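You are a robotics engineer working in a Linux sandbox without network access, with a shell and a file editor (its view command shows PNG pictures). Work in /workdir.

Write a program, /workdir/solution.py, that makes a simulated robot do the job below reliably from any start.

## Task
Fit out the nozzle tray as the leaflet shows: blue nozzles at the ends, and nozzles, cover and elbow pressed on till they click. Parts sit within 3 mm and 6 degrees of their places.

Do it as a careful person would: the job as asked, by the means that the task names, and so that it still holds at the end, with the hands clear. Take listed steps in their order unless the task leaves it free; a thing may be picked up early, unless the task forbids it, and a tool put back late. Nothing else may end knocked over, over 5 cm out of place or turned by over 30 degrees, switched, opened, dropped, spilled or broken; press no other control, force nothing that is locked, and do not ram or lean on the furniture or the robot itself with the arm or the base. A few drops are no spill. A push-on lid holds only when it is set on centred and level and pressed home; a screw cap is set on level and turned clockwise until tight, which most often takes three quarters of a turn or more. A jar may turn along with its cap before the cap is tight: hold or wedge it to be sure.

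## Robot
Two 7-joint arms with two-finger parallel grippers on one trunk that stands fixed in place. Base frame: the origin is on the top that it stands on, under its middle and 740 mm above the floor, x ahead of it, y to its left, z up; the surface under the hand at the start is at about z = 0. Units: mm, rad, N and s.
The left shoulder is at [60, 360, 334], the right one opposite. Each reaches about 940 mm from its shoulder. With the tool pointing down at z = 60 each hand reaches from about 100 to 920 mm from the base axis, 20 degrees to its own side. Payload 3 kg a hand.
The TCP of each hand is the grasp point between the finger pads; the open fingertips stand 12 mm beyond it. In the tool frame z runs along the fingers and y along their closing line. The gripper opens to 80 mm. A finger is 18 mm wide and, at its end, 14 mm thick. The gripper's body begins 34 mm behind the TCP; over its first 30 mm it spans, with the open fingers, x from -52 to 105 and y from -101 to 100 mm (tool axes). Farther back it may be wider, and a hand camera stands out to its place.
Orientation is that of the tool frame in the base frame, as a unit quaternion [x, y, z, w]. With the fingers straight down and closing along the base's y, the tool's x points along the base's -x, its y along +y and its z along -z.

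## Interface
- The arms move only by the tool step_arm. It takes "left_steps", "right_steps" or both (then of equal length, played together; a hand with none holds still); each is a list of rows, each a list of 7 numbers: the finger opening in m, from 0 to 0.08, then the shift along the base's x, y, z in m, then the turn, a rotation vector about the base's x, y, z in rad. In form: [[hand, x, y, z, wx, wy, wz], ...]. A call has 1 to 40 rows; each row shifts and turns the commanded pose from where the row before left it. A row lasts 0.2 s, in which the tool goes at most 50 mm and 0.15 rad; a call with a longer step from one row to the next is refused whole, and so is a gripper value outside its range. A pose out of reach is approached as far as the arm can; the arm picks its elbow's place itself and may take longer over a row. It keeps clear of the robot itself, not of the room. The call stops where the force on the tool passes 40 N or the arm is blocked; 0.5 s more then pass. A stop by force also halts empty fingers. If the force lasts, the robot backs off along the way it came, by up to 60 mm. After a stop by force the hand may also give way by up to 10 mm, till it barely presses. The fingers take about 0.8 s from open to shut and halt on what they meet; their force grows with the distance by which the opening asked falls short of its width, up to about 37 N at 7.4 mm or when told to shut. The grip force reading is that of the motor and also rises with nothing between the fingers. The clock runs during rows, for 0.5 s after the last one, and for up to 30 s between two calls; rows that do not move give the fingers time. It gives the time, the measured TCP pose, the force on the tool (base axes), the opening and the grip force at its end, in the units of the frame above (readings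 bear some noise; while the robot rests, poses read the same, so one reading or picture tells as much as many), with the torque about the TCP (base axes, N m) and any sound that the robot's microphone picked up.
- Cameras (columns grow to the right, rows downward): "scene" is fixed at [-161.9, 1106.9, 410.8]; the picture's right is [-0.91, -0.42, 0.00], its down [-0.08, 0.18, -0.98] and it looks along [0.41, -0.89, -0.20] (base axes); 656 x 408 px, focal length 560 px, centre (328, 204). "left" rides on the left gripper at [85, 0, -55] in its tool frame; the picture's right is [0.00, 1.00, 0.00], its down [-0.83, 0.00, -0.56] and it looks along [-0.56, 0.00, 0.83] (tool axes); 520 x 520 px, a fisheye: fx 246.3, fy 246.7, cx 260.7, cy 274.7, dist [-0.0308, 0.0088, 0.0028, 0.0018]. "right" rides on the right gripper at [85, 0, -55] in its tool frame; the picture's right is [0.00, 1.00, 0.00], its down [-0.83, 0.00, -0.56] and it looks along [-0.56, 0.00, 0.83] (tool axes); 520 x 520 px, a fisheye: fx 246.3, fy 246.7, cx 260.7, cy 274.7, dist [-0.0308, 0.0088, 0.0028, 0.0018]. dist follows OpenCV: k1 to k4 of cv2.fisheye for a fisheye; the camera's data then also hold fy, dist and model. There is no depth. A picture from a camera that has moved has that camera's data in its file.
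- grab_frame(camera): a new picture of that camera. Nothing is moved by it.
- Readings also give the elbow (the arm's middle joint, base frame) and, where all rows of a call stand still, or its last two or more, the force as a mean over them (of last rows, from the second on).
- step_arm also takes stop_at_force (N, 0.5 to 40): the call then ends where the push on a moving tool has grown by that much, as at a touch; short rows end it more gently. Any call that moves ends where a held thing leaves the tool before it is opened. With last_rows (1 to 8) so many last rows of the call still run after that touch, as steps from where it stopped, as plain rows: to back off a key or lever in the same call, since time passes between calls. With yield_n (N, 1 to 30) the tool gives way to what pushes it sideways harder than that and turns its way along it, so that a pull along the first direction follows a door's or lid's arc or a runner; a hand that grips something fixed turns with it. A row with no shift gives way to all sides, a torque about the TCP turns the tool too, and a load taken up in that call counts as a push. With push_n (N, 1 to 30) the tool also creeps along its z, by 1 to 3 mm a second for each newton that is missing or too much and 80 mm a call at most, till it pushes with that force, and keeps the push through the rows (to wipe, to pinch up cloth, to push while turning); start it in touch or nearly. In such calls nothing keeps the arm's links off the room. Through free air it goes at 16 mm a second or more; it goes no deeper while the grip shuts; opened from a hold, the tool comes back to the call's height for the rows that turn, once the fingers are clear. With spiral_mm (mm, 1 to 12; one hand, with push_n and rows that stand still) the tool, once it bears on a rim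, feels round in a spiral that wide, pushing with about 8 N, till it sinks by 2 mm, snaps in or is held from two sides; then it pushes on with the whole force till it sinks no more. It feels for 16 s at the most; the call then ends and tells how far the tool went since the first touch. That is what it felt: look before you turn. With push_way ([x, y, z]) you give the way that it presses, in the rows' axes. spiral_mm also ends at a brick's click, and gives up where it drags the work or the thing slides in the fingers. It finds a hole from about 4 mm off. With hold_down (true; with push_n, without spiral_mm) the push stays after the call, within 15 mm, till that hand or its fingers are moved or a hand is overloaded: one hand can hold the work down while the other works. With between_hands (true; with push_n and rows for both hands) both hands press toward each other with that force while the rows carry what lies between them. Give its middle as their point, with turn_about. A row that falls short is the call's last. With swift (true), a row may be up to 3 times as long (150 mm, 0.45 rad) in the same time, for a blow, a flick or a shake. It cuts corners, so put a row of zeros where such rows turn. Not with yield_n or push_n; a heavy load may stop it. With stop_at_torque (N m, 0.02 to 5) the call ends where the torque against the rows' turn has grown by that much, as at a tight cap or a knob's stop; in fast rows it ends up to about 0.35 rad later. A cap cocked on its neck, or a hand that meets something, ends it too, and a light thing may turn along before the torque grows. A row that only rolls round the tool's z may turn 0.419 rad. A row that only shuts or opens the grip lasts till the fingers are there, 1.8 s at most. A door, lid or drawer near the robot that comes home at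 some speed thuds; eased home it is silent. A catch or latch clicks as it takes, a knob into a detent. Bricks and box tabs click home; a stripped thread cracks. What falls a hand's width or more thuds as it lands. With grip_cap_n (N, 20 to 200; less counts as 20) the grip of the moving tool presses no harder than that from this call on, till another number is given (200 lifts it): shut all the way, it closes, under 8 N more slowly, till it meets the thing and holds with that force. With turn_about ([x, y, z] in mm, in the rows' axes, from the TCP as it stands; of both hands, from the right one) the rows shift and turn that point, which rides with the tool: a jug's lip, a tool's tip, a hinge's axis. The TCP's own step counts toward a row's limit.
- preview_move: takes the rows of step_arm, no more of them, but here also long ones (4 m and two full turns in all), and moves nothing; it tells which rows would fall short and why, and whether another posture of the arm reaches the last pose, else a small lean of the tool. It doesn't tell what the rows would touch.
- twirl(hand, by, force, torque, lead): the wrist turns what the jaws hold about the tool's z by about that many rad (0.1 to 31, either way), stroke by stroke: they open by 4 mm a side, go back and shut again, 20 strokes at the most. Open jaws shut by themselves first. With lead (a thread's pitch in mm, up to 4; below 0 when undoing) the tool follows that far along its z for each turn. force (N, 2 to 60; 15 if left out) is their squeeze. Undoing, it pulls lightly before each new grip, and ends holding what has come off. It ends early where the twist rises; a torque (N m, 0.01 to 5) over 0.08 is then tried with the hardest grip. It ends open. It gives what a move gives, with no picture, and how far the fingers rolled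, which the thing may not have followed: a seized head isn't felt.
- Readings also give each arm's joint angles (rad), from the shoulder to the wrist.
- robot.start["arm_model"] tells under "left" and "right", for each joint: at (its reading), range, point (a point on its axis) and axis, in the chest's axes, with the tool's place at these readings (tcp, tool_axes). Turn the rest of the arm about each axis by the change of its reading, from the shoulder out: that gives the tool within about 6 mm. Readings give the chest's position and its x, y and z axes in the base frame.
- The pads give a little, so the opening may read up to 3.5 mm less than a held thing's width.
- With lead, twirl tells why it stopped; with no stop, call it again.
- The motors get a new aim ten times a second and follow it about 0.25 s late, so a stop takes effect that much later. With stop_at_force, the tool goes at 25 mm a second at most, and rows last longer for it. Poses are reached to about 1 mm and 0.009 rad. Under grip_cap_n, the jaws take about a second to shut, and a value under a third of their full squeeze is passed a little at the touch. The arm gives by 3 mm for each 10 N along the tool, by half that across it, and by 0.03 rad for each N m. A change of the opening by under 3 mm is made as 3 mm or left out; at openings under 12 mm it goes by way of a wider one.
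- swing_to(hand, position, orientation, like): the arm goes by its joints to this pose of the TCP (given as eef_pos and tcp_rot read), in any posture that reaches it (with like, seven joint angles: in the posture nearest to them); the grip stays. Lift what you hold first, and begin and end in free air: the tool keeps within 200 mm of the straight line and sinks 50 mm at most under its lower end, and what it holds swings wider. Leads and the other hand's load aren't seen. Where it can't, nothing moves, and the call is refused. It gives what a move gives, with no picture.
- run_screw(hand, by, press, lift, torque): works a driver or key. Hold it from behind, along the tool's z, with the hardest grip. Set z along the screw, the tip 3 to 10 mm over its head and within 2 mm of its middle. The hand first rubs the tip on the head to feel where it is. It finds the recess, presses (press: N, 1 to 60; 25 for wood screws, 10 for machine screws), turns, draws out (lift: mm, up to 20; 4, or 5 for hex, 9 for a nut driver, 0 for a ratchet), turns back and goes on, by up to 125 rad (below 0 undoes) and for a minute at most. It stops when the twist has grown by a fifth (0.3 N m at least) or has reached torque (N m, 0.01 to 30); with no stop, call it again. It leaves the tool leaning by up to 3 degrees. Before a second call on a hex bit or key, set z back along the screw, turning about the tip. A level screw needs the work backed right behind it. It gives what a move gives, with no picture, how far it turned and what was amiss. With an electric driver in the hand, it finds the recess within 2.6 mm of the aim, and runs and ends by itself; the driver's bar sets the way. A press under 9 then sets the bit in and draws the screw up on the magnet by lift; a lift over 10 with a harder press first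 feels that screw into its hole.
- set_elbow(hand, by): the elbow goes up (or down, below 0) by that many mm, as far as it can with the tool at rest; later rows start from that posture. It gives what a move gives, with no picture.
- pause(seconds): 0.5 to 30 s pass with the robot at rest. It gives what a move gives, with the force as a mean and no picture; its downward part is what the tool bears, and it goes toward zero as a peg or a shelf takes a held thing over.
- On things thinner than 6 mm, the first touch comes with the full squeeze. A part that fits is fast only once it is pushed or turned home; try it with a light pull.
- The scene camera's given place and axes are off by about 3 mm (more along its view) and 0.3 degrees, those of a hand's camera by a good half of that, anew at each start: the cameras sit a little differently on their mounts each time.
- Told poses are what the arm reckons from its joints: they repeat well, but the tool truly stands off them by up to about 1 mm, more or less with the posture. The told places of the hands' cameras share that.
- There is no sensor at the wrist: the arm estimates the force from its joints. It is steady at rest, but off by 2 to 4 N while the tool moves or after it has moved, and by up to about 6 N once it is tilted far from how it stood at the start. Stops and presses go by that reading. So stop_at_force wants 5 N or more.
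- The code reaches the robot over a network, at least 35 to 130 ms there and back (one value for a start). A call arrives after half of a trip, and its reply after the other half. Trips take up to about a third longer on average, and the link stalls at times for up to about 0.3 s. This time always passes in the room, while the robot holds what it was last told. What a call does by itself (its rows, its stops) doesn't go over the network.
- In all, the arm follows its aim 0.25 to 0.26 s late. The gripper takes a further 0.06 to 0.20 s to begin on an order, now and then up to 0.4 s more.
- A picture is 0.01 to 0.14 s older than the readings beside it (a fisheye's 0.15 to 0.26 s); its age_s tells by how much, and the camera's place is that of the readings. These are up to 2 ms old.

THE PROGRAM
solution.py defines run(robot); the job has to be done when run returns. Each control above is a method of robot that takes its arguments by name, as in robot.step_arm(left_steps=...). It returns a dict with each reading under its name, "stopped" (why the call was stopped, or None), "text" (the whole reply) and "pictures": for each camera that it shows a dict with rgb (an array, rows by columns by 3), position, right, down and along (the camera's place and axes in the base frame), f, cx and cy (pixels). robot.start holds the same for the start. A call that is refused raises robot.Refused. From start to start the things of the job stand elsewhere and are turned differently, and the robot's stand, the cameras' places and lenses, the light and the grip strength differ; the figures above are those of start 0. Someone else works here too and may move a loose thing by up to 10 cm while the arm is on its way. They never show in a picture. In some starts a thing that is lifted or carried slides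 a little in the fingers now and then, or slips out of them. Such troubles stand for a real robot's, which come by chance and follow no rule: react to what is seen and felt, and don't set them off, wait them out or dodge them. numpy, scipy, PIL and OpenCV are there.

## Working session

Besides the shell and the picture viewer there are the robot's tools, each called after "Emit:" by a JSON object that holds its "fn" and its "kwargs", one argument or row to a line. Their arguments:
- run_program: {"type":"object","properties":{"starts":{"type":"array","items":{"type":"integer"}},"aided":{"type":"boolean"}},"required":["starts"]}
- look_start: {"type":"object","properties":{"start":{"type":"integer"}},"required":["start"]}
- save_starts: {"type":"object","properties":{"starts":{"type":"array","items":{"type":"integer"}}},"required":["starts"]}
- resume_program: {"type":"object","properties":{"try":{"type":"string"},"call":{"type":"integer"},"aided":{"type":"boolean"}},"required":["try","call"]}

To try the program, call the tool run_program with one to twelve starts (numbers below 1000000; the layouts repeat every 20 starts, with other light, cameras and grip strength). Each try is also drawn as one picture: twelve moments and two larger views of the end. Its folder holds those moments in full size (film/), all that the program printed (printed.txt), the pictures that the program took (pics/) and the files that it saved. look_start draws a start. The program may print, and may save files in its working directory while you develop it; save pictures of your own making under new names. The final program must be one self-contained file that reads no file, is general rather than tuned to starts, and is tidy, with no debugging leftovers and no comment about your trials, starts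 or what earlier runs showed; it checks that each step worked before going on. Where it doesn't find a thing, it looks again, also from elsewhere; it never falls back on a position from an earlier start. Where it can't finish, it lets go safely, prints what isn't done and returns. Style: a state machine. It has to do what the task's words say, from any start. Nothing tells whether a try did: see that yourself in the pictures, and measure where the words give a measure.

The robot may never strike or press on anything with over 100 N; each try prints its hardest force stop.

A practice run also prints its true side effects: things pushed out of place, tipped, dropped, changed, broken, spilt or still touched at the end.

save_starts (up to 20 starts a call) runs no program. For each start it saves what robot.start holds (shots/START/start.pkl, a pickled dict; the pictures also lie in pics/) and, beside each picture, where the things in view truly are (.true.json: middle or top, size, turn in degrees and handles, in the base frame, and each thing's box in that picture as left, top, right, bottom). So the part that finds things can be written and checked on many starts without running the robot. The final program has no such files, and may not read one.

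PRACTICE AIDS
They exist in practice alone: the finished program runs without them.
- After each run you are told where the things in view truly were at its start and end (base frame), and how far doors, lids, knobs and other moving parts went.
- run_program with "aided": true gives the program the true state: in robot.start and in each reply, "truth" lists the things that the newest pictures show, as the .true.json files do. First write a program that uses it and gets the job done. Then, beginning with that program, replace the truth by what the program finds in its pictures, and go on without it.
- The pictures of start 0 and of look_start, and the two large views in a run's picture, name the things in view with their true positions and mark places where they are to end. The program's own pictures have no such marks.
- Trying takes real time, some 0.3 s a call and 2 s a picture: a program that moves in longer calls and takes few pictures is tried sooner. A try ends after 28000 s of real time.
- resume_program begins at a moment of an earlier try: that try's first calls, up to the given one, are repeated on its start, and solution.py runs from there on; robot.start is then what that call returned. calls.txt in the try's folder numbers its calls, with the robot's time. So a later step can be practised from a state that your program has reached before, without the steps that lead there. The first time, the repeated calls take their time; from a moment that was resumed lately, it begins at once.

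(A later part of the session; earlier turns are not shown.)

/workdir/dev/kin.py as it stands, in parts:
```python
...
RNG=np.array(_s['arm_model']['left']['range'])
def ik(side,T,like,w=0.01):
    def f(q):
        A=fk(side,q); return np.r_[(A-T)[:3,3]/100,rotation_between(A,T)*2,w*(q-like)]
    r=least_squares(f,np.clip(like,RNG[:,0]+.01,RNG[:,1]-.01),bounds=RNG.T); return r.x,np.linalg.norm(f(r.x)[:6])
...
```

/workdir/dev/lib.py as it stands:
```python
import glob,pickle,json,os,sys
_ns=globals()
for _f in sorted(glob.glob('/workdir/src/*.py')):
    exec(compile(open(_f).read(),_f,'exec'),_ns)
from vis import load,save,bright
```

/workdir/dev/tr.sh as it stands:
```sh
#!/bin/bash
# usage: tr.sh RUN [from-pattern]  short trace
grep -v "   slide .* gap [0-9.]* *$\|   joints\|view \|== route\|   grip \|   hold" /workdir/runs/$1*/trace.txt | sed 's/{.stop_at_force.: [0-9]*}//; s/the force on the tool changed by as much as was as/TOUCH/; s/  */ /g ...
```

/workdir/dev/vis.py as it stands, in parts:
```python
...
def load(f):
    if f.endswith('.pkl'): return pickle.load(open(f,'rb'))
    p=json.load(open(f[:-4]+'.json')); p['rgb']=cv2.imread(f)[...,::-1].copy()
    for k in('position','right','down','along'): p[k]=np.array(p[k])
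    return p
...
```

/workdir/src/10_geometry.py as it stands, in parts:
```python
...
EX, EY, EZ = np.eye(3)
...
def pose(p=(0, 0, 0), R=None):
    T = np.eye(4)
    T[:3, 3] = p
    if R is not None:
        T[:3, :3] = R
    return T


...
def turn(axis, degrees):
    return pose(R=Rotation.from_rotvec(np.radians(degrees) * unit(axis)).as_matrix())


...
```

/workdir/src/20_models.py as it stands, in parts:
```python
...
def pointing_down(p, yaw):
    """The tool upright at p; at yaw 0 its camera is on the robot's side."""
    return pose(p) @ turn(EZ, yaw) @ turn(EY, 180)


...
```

View /workdir/v/a.png

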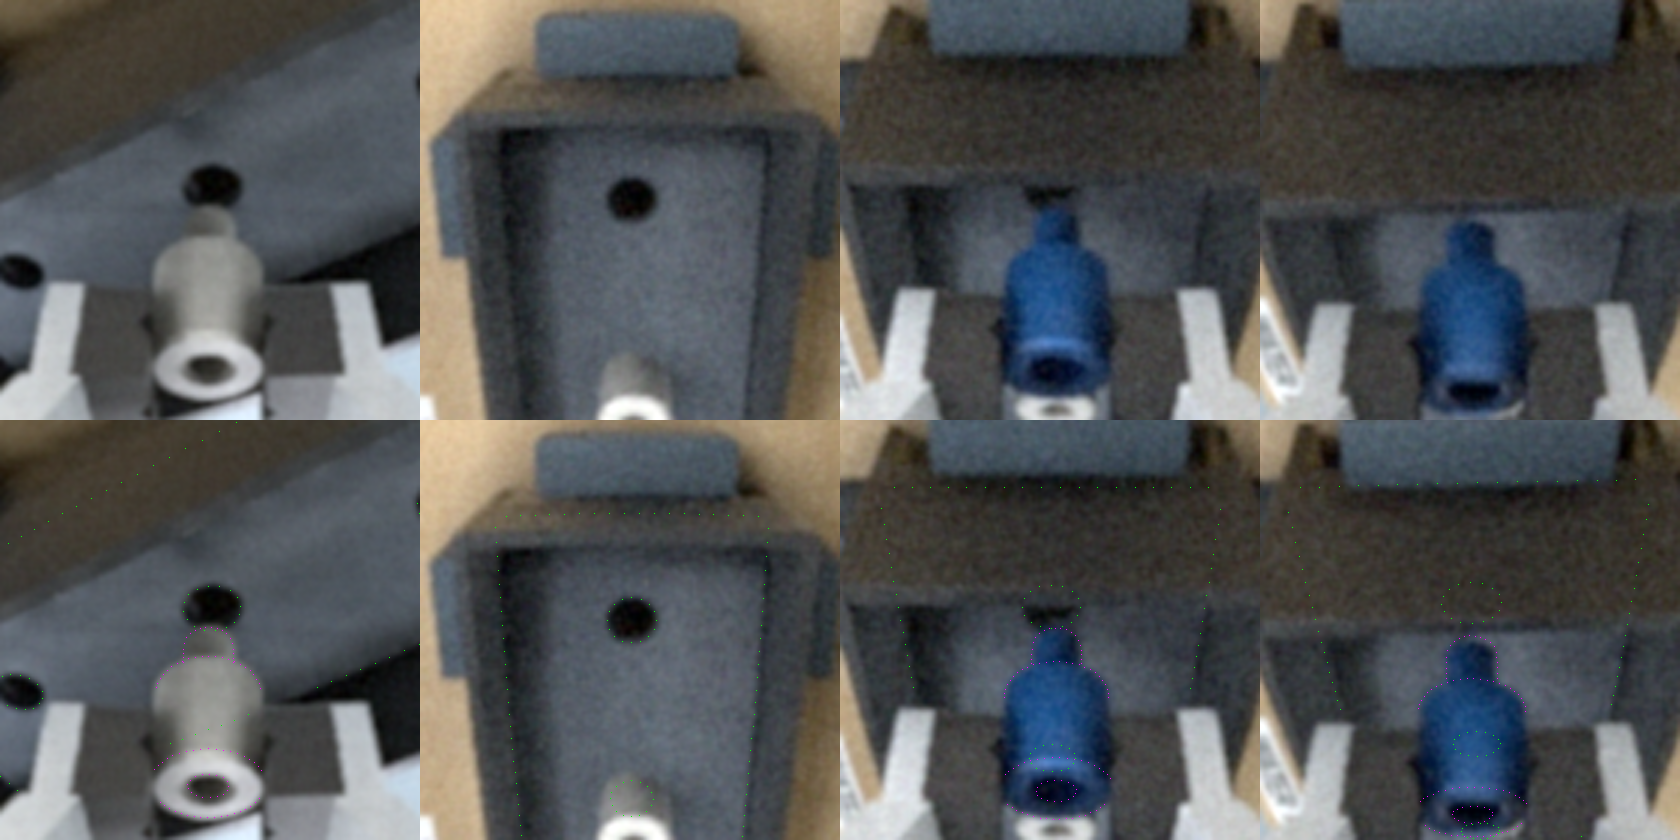

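```bash
cd /workdir; dev/tr.sh 033_start21 | grep -v "fit find_in_hand" | tail -75 | cut -c1-170; echo; dev/tr.sh 033_start20 | grep -v "fit find_in_hand" | tail -32 | cut -c1-170
```

```text
 part [310.6 108.3 20. ] up=False sc=0.78 grip right cost 19.1 w8 o15 at [305.3 93.6 25.9] yaw 70 lean 0 room -2.2 cpu 1.7
== inspect [white nozzle] t=115.9 call=60
 part [310.8 108.4 20.2] up=False sc=0.83 grip right cost 19.9 w8 o15 at [305.6 93.7 26.1] yaw 70 lean 0 room -2.4 cpu 1.1
== free [white nozzle] t=120.9 call=62
 feel right at [316.1 113.6 40.3] goal [315.6 113.5 36.2] F [-0.6, -0.3, 2.3] gap 0.0 TOUCH 
== choose [white nozzle] t=132.2 call=67
 part [291.2 108.4 20.2] up=False sc=0.83 grip right cost 1.1 w8 o20 at [286. 93.7 26.1] yaw 70 lean 0 room 3.9 cpu 1.7
== inspect [white nozzle] t=132.2 call=67
 part [295.3 105.9 20. ] up=False sc=0.84 grip right cost 1.6 w8 o20 at [290.3 91.1 26. ] yaw 71 lean 0 room 3.9 cpu 1.4
== approach [white nozzle] t=135.9 call=69
 fit approach drip sup 0.82 at [294. 102.7 20.1] d [-0.2 0.2 0.1] ERR [-0. 1.5 0.1] tilt 90.1/90 yaw 161.2/161.0
== pick [white nozzle] t=139.0 call=71
 feel right at [290.2 91.5 26.4] goal [290.1 91.4 26.2] F [0.7, 0.0, -0.1] gap 19.8 
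== hand_over [white nozzle] t=145.7 call=75
 swing left [-1. -0.6 0.3 2.7 0.2 1. -0.9] -> [-1.3 1. 1.9 2.6 -0.7 0.5 1. ] err [0.5 -0.1 0.2]
 fit hand_over drip sup 0.91 at [410.3 -47.8 139.3] d [0.9 -0.4 0.1] ERR [-0.8 0.4 0.4] tilt 45.7/45 yaw 179.5/168.0
 feel left at [409.4 -32.8 153.1] goal [409.9 -33.5 153.3] F [-0.5, 1.1, 1.1] gap 32.1 
 swing right [0. -0.4 0.6 2.6 0.3 0.9 -1.2] -> [0.6 -0.4 0. 2.6 0. 0.9 -0.9] err [0.5 0.2 -0.1]
 swing left [-0.8 0.3 1.8 2.3 -0.3 0.9 1.1] -> [0.7 -0. 0.2 2.3 0. 0.9 0.9] err [0.2 0.3 -0.1]
== present [white nozzle] t=177.7 call=91
 fit find_base liner sup 0.92 at [251.1 -108.8 33.6] d [0.3 0.3 -0.4] ERR [0.1 0.2 -0.4] tilt 0.1/0 yaw -90.3/90.0
 fit find_base liner sup 0.97 at [250.9 -109.1 33.7] d [-0.2 -0.3 -0.3] ERR [-0.1 -0.1 -0.3] tilt 0.1/0 yaw -90.4/90.0
== insert [white nozzle] t=184.7 call=95
 feel left at [251.8 -72.6 61.1] goal [251.7 -72.9 52.8] F [-0.8, -0.2, -0.3] gap 14.7 TOUCH 
 push left at [251.9 -72.9 60.5] goal [251.7 -72.9 59.1] F [-0.6, 0.2, 3.0] gap 14.7 
 push left at [251.9 -72.9 60.5] goal [251.7 -72.9 57.1] F [-1.5, 1.6, 7.5] gap 14.7 
 push left at [251.9 -73. 59.9] goal [251.7 -72.9 55.1] F [-1.5, 3.1, 11.3] gap 14.7 
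 push left at [252.2 -73.5 59.2] goal [251.7 -72.9 53.1] F [-2.5, 5.2, 15.0] gap 14.7 
 push left at [252.3 -73.5 58.3] goal [251.7 -72.9 51.1] F [-3.1, 3.1, 18.7] gap 14.7 
 push left at [252.2 -73.5 57.9] goal [251.7 -72.9 49.1] F [-2.3, 3.7, 21.3] gap 14.7 
 push left at [252.3 -73.5 54.7] goal [251.7 -72.9 47.1] F [-2.4, 2.6, 20.3] gap 14.7 snap 
 push left at [252.2 -73. 54.4] goal [251.7 -72.9 52. ] F [-1.2, 1.4, 5.2] gap 14.7 
== press [white nozzle] t=198.1 call=107
 feel left at [251.6 -73. 63.9] goal [251.1 -73.1 60.6] F [-0.6, -0.3, 3.1] gap 0.0 TOUCH 
 push left at [251.8 -73.1 63.9] goal [251.1 -73.1 61.9] F [-1.0, 1.4, 8.1] gap 0.0 
 push left at [251.8 -73.1 63.8] goal [251.1 -73.1 59.9] F [0.2, 2.0, 12.7] gap 0.0 
 push left at [251.9 -73.4 63.8] goal [251.1 -73.1 57.9] F [-0.3, 3.7, 18.0] gap 0.0 
 push left at [251.8 -73.3 63.8] goal [251.1 -73.1 62.1] F [0.5, 0.6, 7.5] gap 0.0 
== check [white nozzle] t=206.5 call=114
 fit check drip sup 0.73 at [251.8 -73.8 33.4] d [-0.3 0.3 -0.2] ERR [1.8 0.2 -0.6] tilt 0.4/1 yaw 29.6/14.0
== choose [white nozzle] t=207.5 call=116
 part [388.1 -19.7 19.7] up=False sc=0.81 grip right cost 22.0 w8 o20 at [398.8 -31.1 26. ] yaw 133 lean 0 room -3.4 cpu 1.1
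== inspect [white nozzle] t=207.5 call=116
 part [388. -17.4 20.2] up=False sc=0.79 grip right cost 21.7 w8 o20 at [398.9 -28.6 26.1] yaw 134 lean 0 room -3.4 cpu 1.1
== free [white nozzle] t=220.0 call=119
 feel left at [384.3 -10.3 39.5] goal [384.3 -10.5 36.2] F [0.2, 0.9, 2.5] gap 0.0 TOUCH 
== choose [white nozzle] t=241.3 call=125
 part [388. -37. 20.2] up=False sc=0.79 grip right cost 3.6 w8 o15 at [398.9 -48.2 26.1] yaw 134 lean 0 room 3.0 cpu 1.1
== inspect [white nozzle] t=241.3 call=125
 part [388.8 -35.8 20. ] up=False sc=0.79 grip right cost 7.7 w8 o15 at [399.8 -46.8 25.9] yaw 135 lean 0 room 1.7 cpu 1.1
== free [white nozzle] t=254.1 call=128
 feel left at [384.4 -30. 39.6] goal [385. -28.9 36. ] F [-1.2, 0.7, 3.3] gap 0.0 TOUCH 
 slide left at [384.6 -30.2 39.8] goal [385. -29.1 38.6] F [-0.8, -0.4, 1.2] gap 0.6 the force on the tool passed its limit at 40 N (th 
 !! Trouble the left arm was halted: stopped in row 2 (left hand): the force on the tool passed its limit at 40 N (the readings are from after the stop); the commanded po
== recover [white nozzle] t=271.4 call=132
 slide left at [384.1 -29.8 39.6] goal [384.5 -30.3 84.8] F [0.7, -0.1, 2.3] gap 6.0 the force on the tool passed its limit at 40 N (th 
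 !! Trouble the left arm was halted: stopped in row 1 (left hand): the force on the tool passed its limit at 40 N (the readings are from after the stop); the commanded po
== recover [white nozzle] t=273.1 call=134
== choose [white nozzle] t=275.8 call=136
 part [388.8 -35.8 20. ] up=False sc=0.79 grip right cost 7.4 w8 o15 at [399.8 -46.8 25.9] yaw 135 lean 0 room 1.7 cpu 1.1
== inspect [white nozzle] t=275.8 call=136
 part [389. -34.6 20.5] up=False sc=0.77 grip right cost 11.9 w8 o15 at [400. -45.7 26.2] yaw 135 lean 0 room 0.6 cpu 1.0
== free [white nozzle] t=288.4 call=139
 feel left at [385.2 -29.6 39.5] goal [385.2 -27.8 36.5] F [-0.8, 0.3, 2.1] gap 0.0 TOUCH 
 slide left at [385.3 -29.6 39.5] goal [385.2 -27.9 38.5] F [-0.7, -0.6, 2.0] gap 0.0 the force on the tool passed its limit at 40 N (th 
 !! Trouble the left arm was halted: stopped in row 2 (left hand): the force on the tool passed its limit at 40 N (the readings are from after the stop); the commanded po
== recover [white nozzle] t=305.5 call=143
== choose [white nozzle] t=308.2 call=145
 part [389. -34.6 20.5] up=False sc=0.77 grip right cost 10.8 w8 o15 at [400. -45.7 26.2] yaw 135 lean 0 room 0.6 cpu 1.1
== inspect [white nozzle] t=308.2 call=145
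 part [389.1 -34.6 20. ] up=False sc=0.79 grip right cost 13.7 w8 o15 at [400. -45.7 26. ] yaw 135 lean 0 room 0.6 cpu 1.1
== free [white nozzle] t=320.8 call=148
 feel left at [385.3 -28.4 39.5] goal [385.3 -27.7 35.9] F [-0.4, -0.4, 1.1] gap 0.0 the force on the tool passed its limit at 40 N (th 
== finish [white nozzle] t=341.9 call=154
END 348.6 ['white nozzle', 'white nozzle', 'blue nozzle', 'blue nozzle', 'cone', 'cover', 'elbow']

 part [332.5 -153.1 22.8] up=True sc=0.90 grip left cost 0.0 w28 o40 at [332.5 -153.3 32.8] yaw -105 lean 0 room 5.0 cpu 2.1
== approach [cone] t=597.4 call=326
 fit approach cone sup 0.92 at [332.6 -153.3 12. ] d [0.2 0. -0.3] ERR [0.7 0.8 -0. ] tilt 0.4/0 yaw -0.0/41.0
== pick [cone] t=601.3 call=328
 feel left at [332.4 -154. 32.7] goal [332.5 -153.7 32.5] F [1.6, 0.4, 1.1] gap 39.4 
== present [cone] t=608.5 call=332
 fit find_base liner sup 0.95 at [249.2 -109.5 34. ] d [-0.4 -0.3 0. ] ERR [0.2 0.5 0. ] tilt 0.0/0 yaw -89.5/90.0
 fit find_base liner sup 0.83 at [249.7 -109.1 33.8] d [-0.5 0.4 -0.2] ERR [0.7 0.9 -0.2] tilt 0.0/0 yaw -90.0/90.0
== insert [cone] t=614.6 call=336
 feel left at [250.9 -110. 66.7] goal [250.5 -109.5 53.4] F [1.3, 1.2, 2.3] gap 27.0 TOUCH 
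 !! Trouble it has landed 12 mm above its seat and 1 mm beside it
== recover [cone] t=618.6 call=338
== present [cone] t=620.1 call=339
 fit find_base liner sup 0.15 at [253.3 -107.5 34. ] d [0.5 0.6 0. ] ERR [35.3 -14.5 -55. ] tilt 0.0/1 yaw -90.0/-89.0
 !! Trouble the liner is not made out
== recover [cone] t=626.0 call=341
== present [cone] t=627.9 call=342
 fit find_base liner sup 0.17 at [249.4 -107.6 34. ] d [0.6 0.5 0. ] ERR [30.4 -15.6 -55. ] tilt 0.0/1 yaw -90.0/-90.0
 !! Trouble the liner is not made out
== recover [cone] t=629.2 call=344
== present [cone] t=631.2 call=345
 fit find_base liner sup 0.10 at [249.8 -107.2 34.1] d [0.1 0.8 0.1] ERR [30.8 -14.2 -54.9] tilt 0.0/1 yaw -90.1/-90.0
 !! Trouble the liner is not made out
== recover [cone] t=632.5 call=347
== present [cone] t=634.4 call=348
 fit find_base liner sup 0.10 at [247.4 -106.9 33.9] d [-0.3 0.2 -0.1] ERR [29.4 -14.9 -55.1] tilt 0.0/1 yaw -89.2/-90.0
 !! Trouble the liner is not made out
== finish [cone] t=635.7 call=350
== lay_down [cone] t=637.7 call=351
 slide left at [420.9 27.5 56. ] goal [419. 30.4 47.4] F [2.6, -0.5, 3.4] gap 27.0 the force on the tool passed its limit at 45 N (th 
 !! Trouble the left arm was halted: stopped in row 2 (left hand): the force on the tool passed its limit at 45 N (the readings are from after the stop); the commanded po
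END 648.3 ['cone', 'cover', 'elbow']
```

```bash
cd /workdir; dev/tr.sh 033_start33 | grep -v "fit find_in_hand\|push " | head -30 | cut -c1-200; grep -n "out of reach" -B6 -A3 runs/033_start33/trace.txt | cut -c1-220 | head -30; grep -n "" runs/033_start33/calls.txt | sed -n 20,26p | cut -c1-600
```

```text
== survey [liner] t=0.0 call=0
 fit find_kit None sup 0.58 at [248.9 -210.3 0. ] d [-1.1 -0.8 0. ]
== choose [liner] t=16.4 call=10
 part [440. -19.5 21.6] up=True sc=0.86 grip left cost 1.0 w13.6 o25.6 at [440.1 -19.5 39. ] yaw -180 lean 0 room 3.3 cpu 0.1
== inspect [liner] t=16.4 call=10
 part [439.5 -19.7 22.8] up=True sc=0.93 grip left cost 0.4 w13.6 o25.6 at [439.5 -19.7 40.2] yaw -180 lean 0 room 3.9 cpu 2.0
== approach [liner] t=38.2 call=12
 fit approach liner sup 0.93 at [439.1 -19.4 23.4] d [-0.4 0.3 -0.8] ERR [-0.9 0.6 -0.6] tilt 0.2/0 yaw 90.0/-90.0
== pick [liner] t=41.8 call=14
 feel left at [439.1 -19.4 39.6] goal [439. -19.3 39.4] F [-0.6, 1.8, 0.5] gap 26.1 
== present [liner] t=48.9 call=18
 fit find_base nozzle tray sup 0.90 at [249.7 -209.5 -0.1] d [-0.2 -0.2 -0.1] ERR [-0.3 0.6 -0.1] tilt 0.1/0 yaw -90.0/-90.0
 fit find_base nozzle tray sup 0.79 at [249.1 -209.5 -0.4] d [-0.7 -0. -0.4] ERR [-0.9 0.4 -0.4] tilt 0.0/0 yaw -90.1/-90.0
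== slip_in [liner] t=54.1 call=22
 slide left at [243.3 -211. 92.2] goal [248.7 -209.7 52.7] F [0.6, 0.3, -1.6] gap 12.9 out of reach 
 !! Trouble the left arm was halted: out of reach
== recover [liner] t=56.8 call=23
== present [liner] t=58.4 call=24
 fit find_base nozzle tray sup 0.88 at [250. -208.9 -0.7] d [-0.1 0.6 -0.7] ERR [0. 1. -0.7] tilt 0.1/0 yaw -90.1/-90.0
 fit find_base nozzle tray sup 0.76 at [249.8 -208.8 -0.8] d [0.9 0.2 -0.8] ERR [-0.1 1.2 -0.8] tilt 0.0/0 yaw -90.1/-90.0
== slip_in [liner] t=66.2 call=28
== insert [liner] t=76.2 call=30
 feel left at [250. -208.5 49.6] goal [250.3 -208.7 48.2] F [-0.8, -1.1, 2.3] gap 12.9 
== check [liner] t=80.5 call=33
 fit check liner sup 0.97 at [249.8 -208.3 33.7] d [-0.1 -0.6 0.5] ERR [-0.3 0.6 -0.3] tilt 0.3/0 yaw -90.0/90.0
== choose [white nozzle] t=81.5 call=35
 part [338.9 -31.2 28.4] up=True sc=0.87 grip left cost 0.0 w16 o28 at [339. -31.3 44.8] yaw -105 lean 0 room 5.8 cpu 2.4
== inspect [white nozzle] t=81.5 call=35
 part [339.4 -31.4 28.7] up=True sc=0.84 grip left cost 0.0 w16 o28 at [339.4 -31.4 45.1] yaw -105 lean 0 room 5.9 cpu 1.7
== approach [white nozzle] t=88.1 call=37
40-   fit find_in_hand liner sup 0.96 at [ 250.4 -209.5   70.4] d [ 0.1  0.1 -0. ] ERR [-0.6  0.5 -0.6] tilt 0.3/0 yaw 89.9/-90.0
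41-   fit find_in_hand liner sup 0.96 at [ 250.4 -209.5   70.4] d [ 0.1  0.1 -0. ] ERR [-0.6  0.5 -0.6] tilt 0.3/0 yaw 89.9/-90.0
42-   hold [ 0.3 -0.  16.1] change [ 0.1 -0.1  0. ] [-0.  -0.2 -0. ]
43-   fit find_base nozzle tray sup 0.79 at [ 249.1 -209.5   -0.4] d [-0.7 -0.  -0.4] ERR [-0.9  0.4 -0.4] tilt 0.0/0 yaw -90.1/-90.0
44-== slip_in [liner] t=54.1 call=22
45-   joints left [ 243. -211.   92.] yaw 180 lean 19 [ 1.4  0.5 -0.1  2.1 -0.5  0.5 -1.4]
46:   slide left {'stop_at_force': 15} at [ 243.3 -211.    92.2] goal [ 248.7 -209.7   52.7] F [0.6, 0.3, -1.6] gap 12.9  out of reach 
47:   !! Trouble the left arm was halted: out of reach
48-== recover [liner] t=56.8 call=23
49-   joints left [ 243. -211.  122.] yaw 180 lean 19 [ 1.4  0.4 -0.1  2.1 -0.5  0.6 -1.4]
50-== route [liner] t=58.4 call=24
20:20 51.8 s grab_frame
21:21 54.1 s step_arm
22:22 54.2 s grab_frame
23:23 56.8 s step_arm
24:24 58.4 s step_arm
25:25 63.8 s step_arm
26:26 63.9 s grab_frame
```

```bash
cd /workdir; python -c "
import pickle
s=pickle.load(open('shots/0/start.pkl','rb'))
for j in s['arm_model']['left']['joints'] if 'joints' in s['arm_model']['left'] else s['arm_model']['left']: print(j)
"; cat dev/kin.py | head -50; sed -n 24,60p runs/033_start33/trace.txt | grep "joints\|slide" | cut -c1-200
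```

```text
at
range
point
axis
slides
tcp
tool_axes
from lib import *
import pickle
from scipy.optimize import least_squares
_s=pickle.load(open('/workdir/shots/23/start.pkl','rb'))
def fk(side,q,all=False):
    m=_s['arm_model'][side]; T=np.eye(4); pts=[]
    for a,p,ax,qq in zip(m['at'],m['point'],m['axis'],q):
        p=np.array(p)+(0,0,334); pts.append(apply(T,p)); T=T@pose(p)@turn(ax,np.degrees(qq-a))@pose(-p)
    T=T@pose(np.array(m['tcp'])+(0,0,334),np.array(m['tool_axes']).T)
    return (T,np.array(pts)) if all else T
RNG=np.array(_s['arm_model']['left']['range'])
def ik(side,T,like,w=0.01):
    def f(q):
        A=fk(side,q); return np.r_[(A-T)[:3,3]/100,rotation_between(A,T)*2,w*(q-like)]
    r=least_squares(f,np.clip(like,RNG[:,0]+.01,RNG[:,1]-.01),bounds=RNG.T); return r.x,np.linalg.norm(f(r.x)[:6])
def margin(q): return np.minimum(q-RNG[:,0],RNG[:,1]-q).min()
def cond(side,q):
    A=fk(side,q); J=np.array([np.r_[(fk(side,q+1e-4*e)-A)[:3,3]/300,rotation_between(A,fk(side,q+1e-4*e))]/1e-4 for e in np.eye(7)]).T
    return np.linalg.svd(J)[1][-1]
if __name__=='__main__':
  rng=np.random.default_rng(0)
  for x,y,z,v,gl in ((390,-50,125,0,45),(390,-60,140,25,40),(390,-120,140,55,30)):
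    G=pointing_down((x,y,z),90+v)@turn(EY,-gl); part=G@pose((-12,0,0))@turn(EY,-90)@turn(EZ,90)
    for g in WHITE_NOZZLE.top_grips():
        t=part@g; print((x,y,z,v,gl),'yaw',round(yaw_of(t))); sols=[]
        for k in range(25):
            q,e=ik('left',t,rng.uniform(RNG[:,0],RNG[:,1])*(.6,.6,.6,1,.8,.6,1),0.02)
            if e<.01 and abs(q[0])<2.3: sols.append((round(min(margin(q),.5)+cond('left',q),2),round(margin(q),2),round(cond('left',q),2),q.round(1).tolist(),fk('left',q,1)[1][3].round().tolist()))
        for s in sorted(sols)[::-1][:3]: print('   ',*s)
   joints left [439. -19.  73.] yaw -180 lean 0 [ 0.7  0.4  0.   2.3 -0.   0.5 -2.3]
   joints left [439. -19.  69.] yaw -180 lean 0 [ 0.7  0.4  0.1  2.3 -0.1  0.5 -2.3]
   joints left [ 214. -210.  122.] yaw 180 lean 0 [ 1.1  0.4  0.2  2.1 -0.1  0.6 -1.8]
   joints left [ 250. -209.   86.] yaw 180 lean 0 [ 1.1  0.5  0.2  2.  -0.1  0.6 -1.8]
   joints left [ 243. -211.   92.] yaw 180 lean 19 [ 1.4  0.5 -0.1  2.1 -0.5  0.5 -1.4]
   slide left {'stop_at_force': 15} at [ 243.3 -211.    92.2] goal [ 248.7 -209.7   52.7] F [0.6, 0.3, -1.6] gap 12.9  out of reach 
   joints left [ 243. -211.  122.] yaw 180 lean 19 [ 1.4  0.4 -0.1  2.1 -0.5  0.6 -1.4]
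   joints left [ 284. -210.  122.] yaw -0 lean 0 [ 1.6  0.5 -0.4  2.   0.3  0.7  1. ]
   joints left [ 250. -209.   85.] yaw -0 lean 0 [ 1.6  0.6 -0.4  2.   0.3  0.6  1. ]
```

```bash
cd /workdir/dev; python -c "
from kin import *
print(RNG)
for x,y,z in ((250,-210,85),(250,-110,85),(250,-334,60),(440,-300,40),(520,-100,30),(410,0,135)):
  for lean in (-25,0,25):
    T=pose((x,y,z))@turn(EY,lean)@pointing_down((0,0,0),0)
    q,e=ik('left',T,np.array([1,.4,0,2.1,0,.6,1.]),0.005); print(x,y,z,lean,T[:3,2].round(2),q.round(2),round(e,3))
"
```

```text
[[-2.86234  2.86234]
 [-1.72788  1.72788]
 [-2.86234  2.86234]
 [ 0.10472  3.03687]
 [-2.86234  2.86234]
 [-0.57596  3.12414]
 [-3.64774  2.07694]]
250 -210 85 -25 [ 0.42  0.   -0.91] [ 1.63  0.55 -0.33  2.07 -0.54  0.51  1.82] 0.0
250 -210 85 0 [ 0.  0. -1.] [ 1.22  0.53  0.03  2.02 -0.03  0.59  1.27] 0.0
250 -210 85 25 [-0.42  0.   -0.91] [0.93 0.62 0.25 1.87 0.33 0.88 0.91] 0.0
250 -110 85 -25 [ 0.42  0.   -0.91] [ 1.49  0.35 -0.26  2.38 -0.88  0.42  2.05] 0.0
250 -110 85 0 [ 0.  0. -1.] [ 1.15  0.34  0.03  2.37 -0.03  0.44  1.21] 0.0
250 -110 85 25 [-0.42  0.   -0.91] [0.87 0.42 0.22 2.21 0.42 0.78 0.74] 0.0
250 -334 60 -25 [ 0.42  0.   -0.91] [ 1.6   0.89 -0.28  1.53 -0.33  0.71  1.67] 0.0
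250 -334 60 0 [ 0.  0. -1.] [ 1.29  0.88  0.02  1.45 -0.02  0.81  1.31] 0.0
250 -334 60 25 [-0.42  0.   -0.91] [1.05 1.   0.24 1.25 0.23 1.08 1.07] 0.0
440 -300 40 -25 [ 0.42  0.   -0.91] [ 1.33  1.02 -0.3   1.37 -0.25  0.61  1.39] 0.0
440 -300 40 0 [ 0.  0. -1.] [ 1.05  1.07  0.    1.14 -0.    0.93  1.05] 0.0
440 -300 40 25 [-0.42  0.   -0.91] [0.86 1.45 0.35 0.47 0.01 1.47 0.95] 0.062
520 -100 30 -25 [ 0.42  0.   -0.91] [ 1.26  0.8  -0.46  1.98 -0.19  0.17  1.15] 0.0
520 -100 30 0 [ 0.  0. -1.] [ 0.8   0.76 -0.01  1.78  0.01  0.6   0.78] 0.0
520 -100 30 25 [-0.42  0.   -0.91] [0.62 0.93 0.12 1.43 0.2  1.14 0.59] 0.0
410 0 135 -25 [ 0.42  0.   -0.91] [ 1.08  0.18 -0.3   2.48 -1.    0.3   1.73] 0.0
410 0 135 0 [ 0.  0. -1.] [ 0.87  0.2  -0.07  2.39  0.03  0.55  0.78] 0.0
410 0 135 25 [-0.42  0.   -0.91] [0.71 0.34 0.01 2.13 0.33 1.03 0.49] 0.0
```

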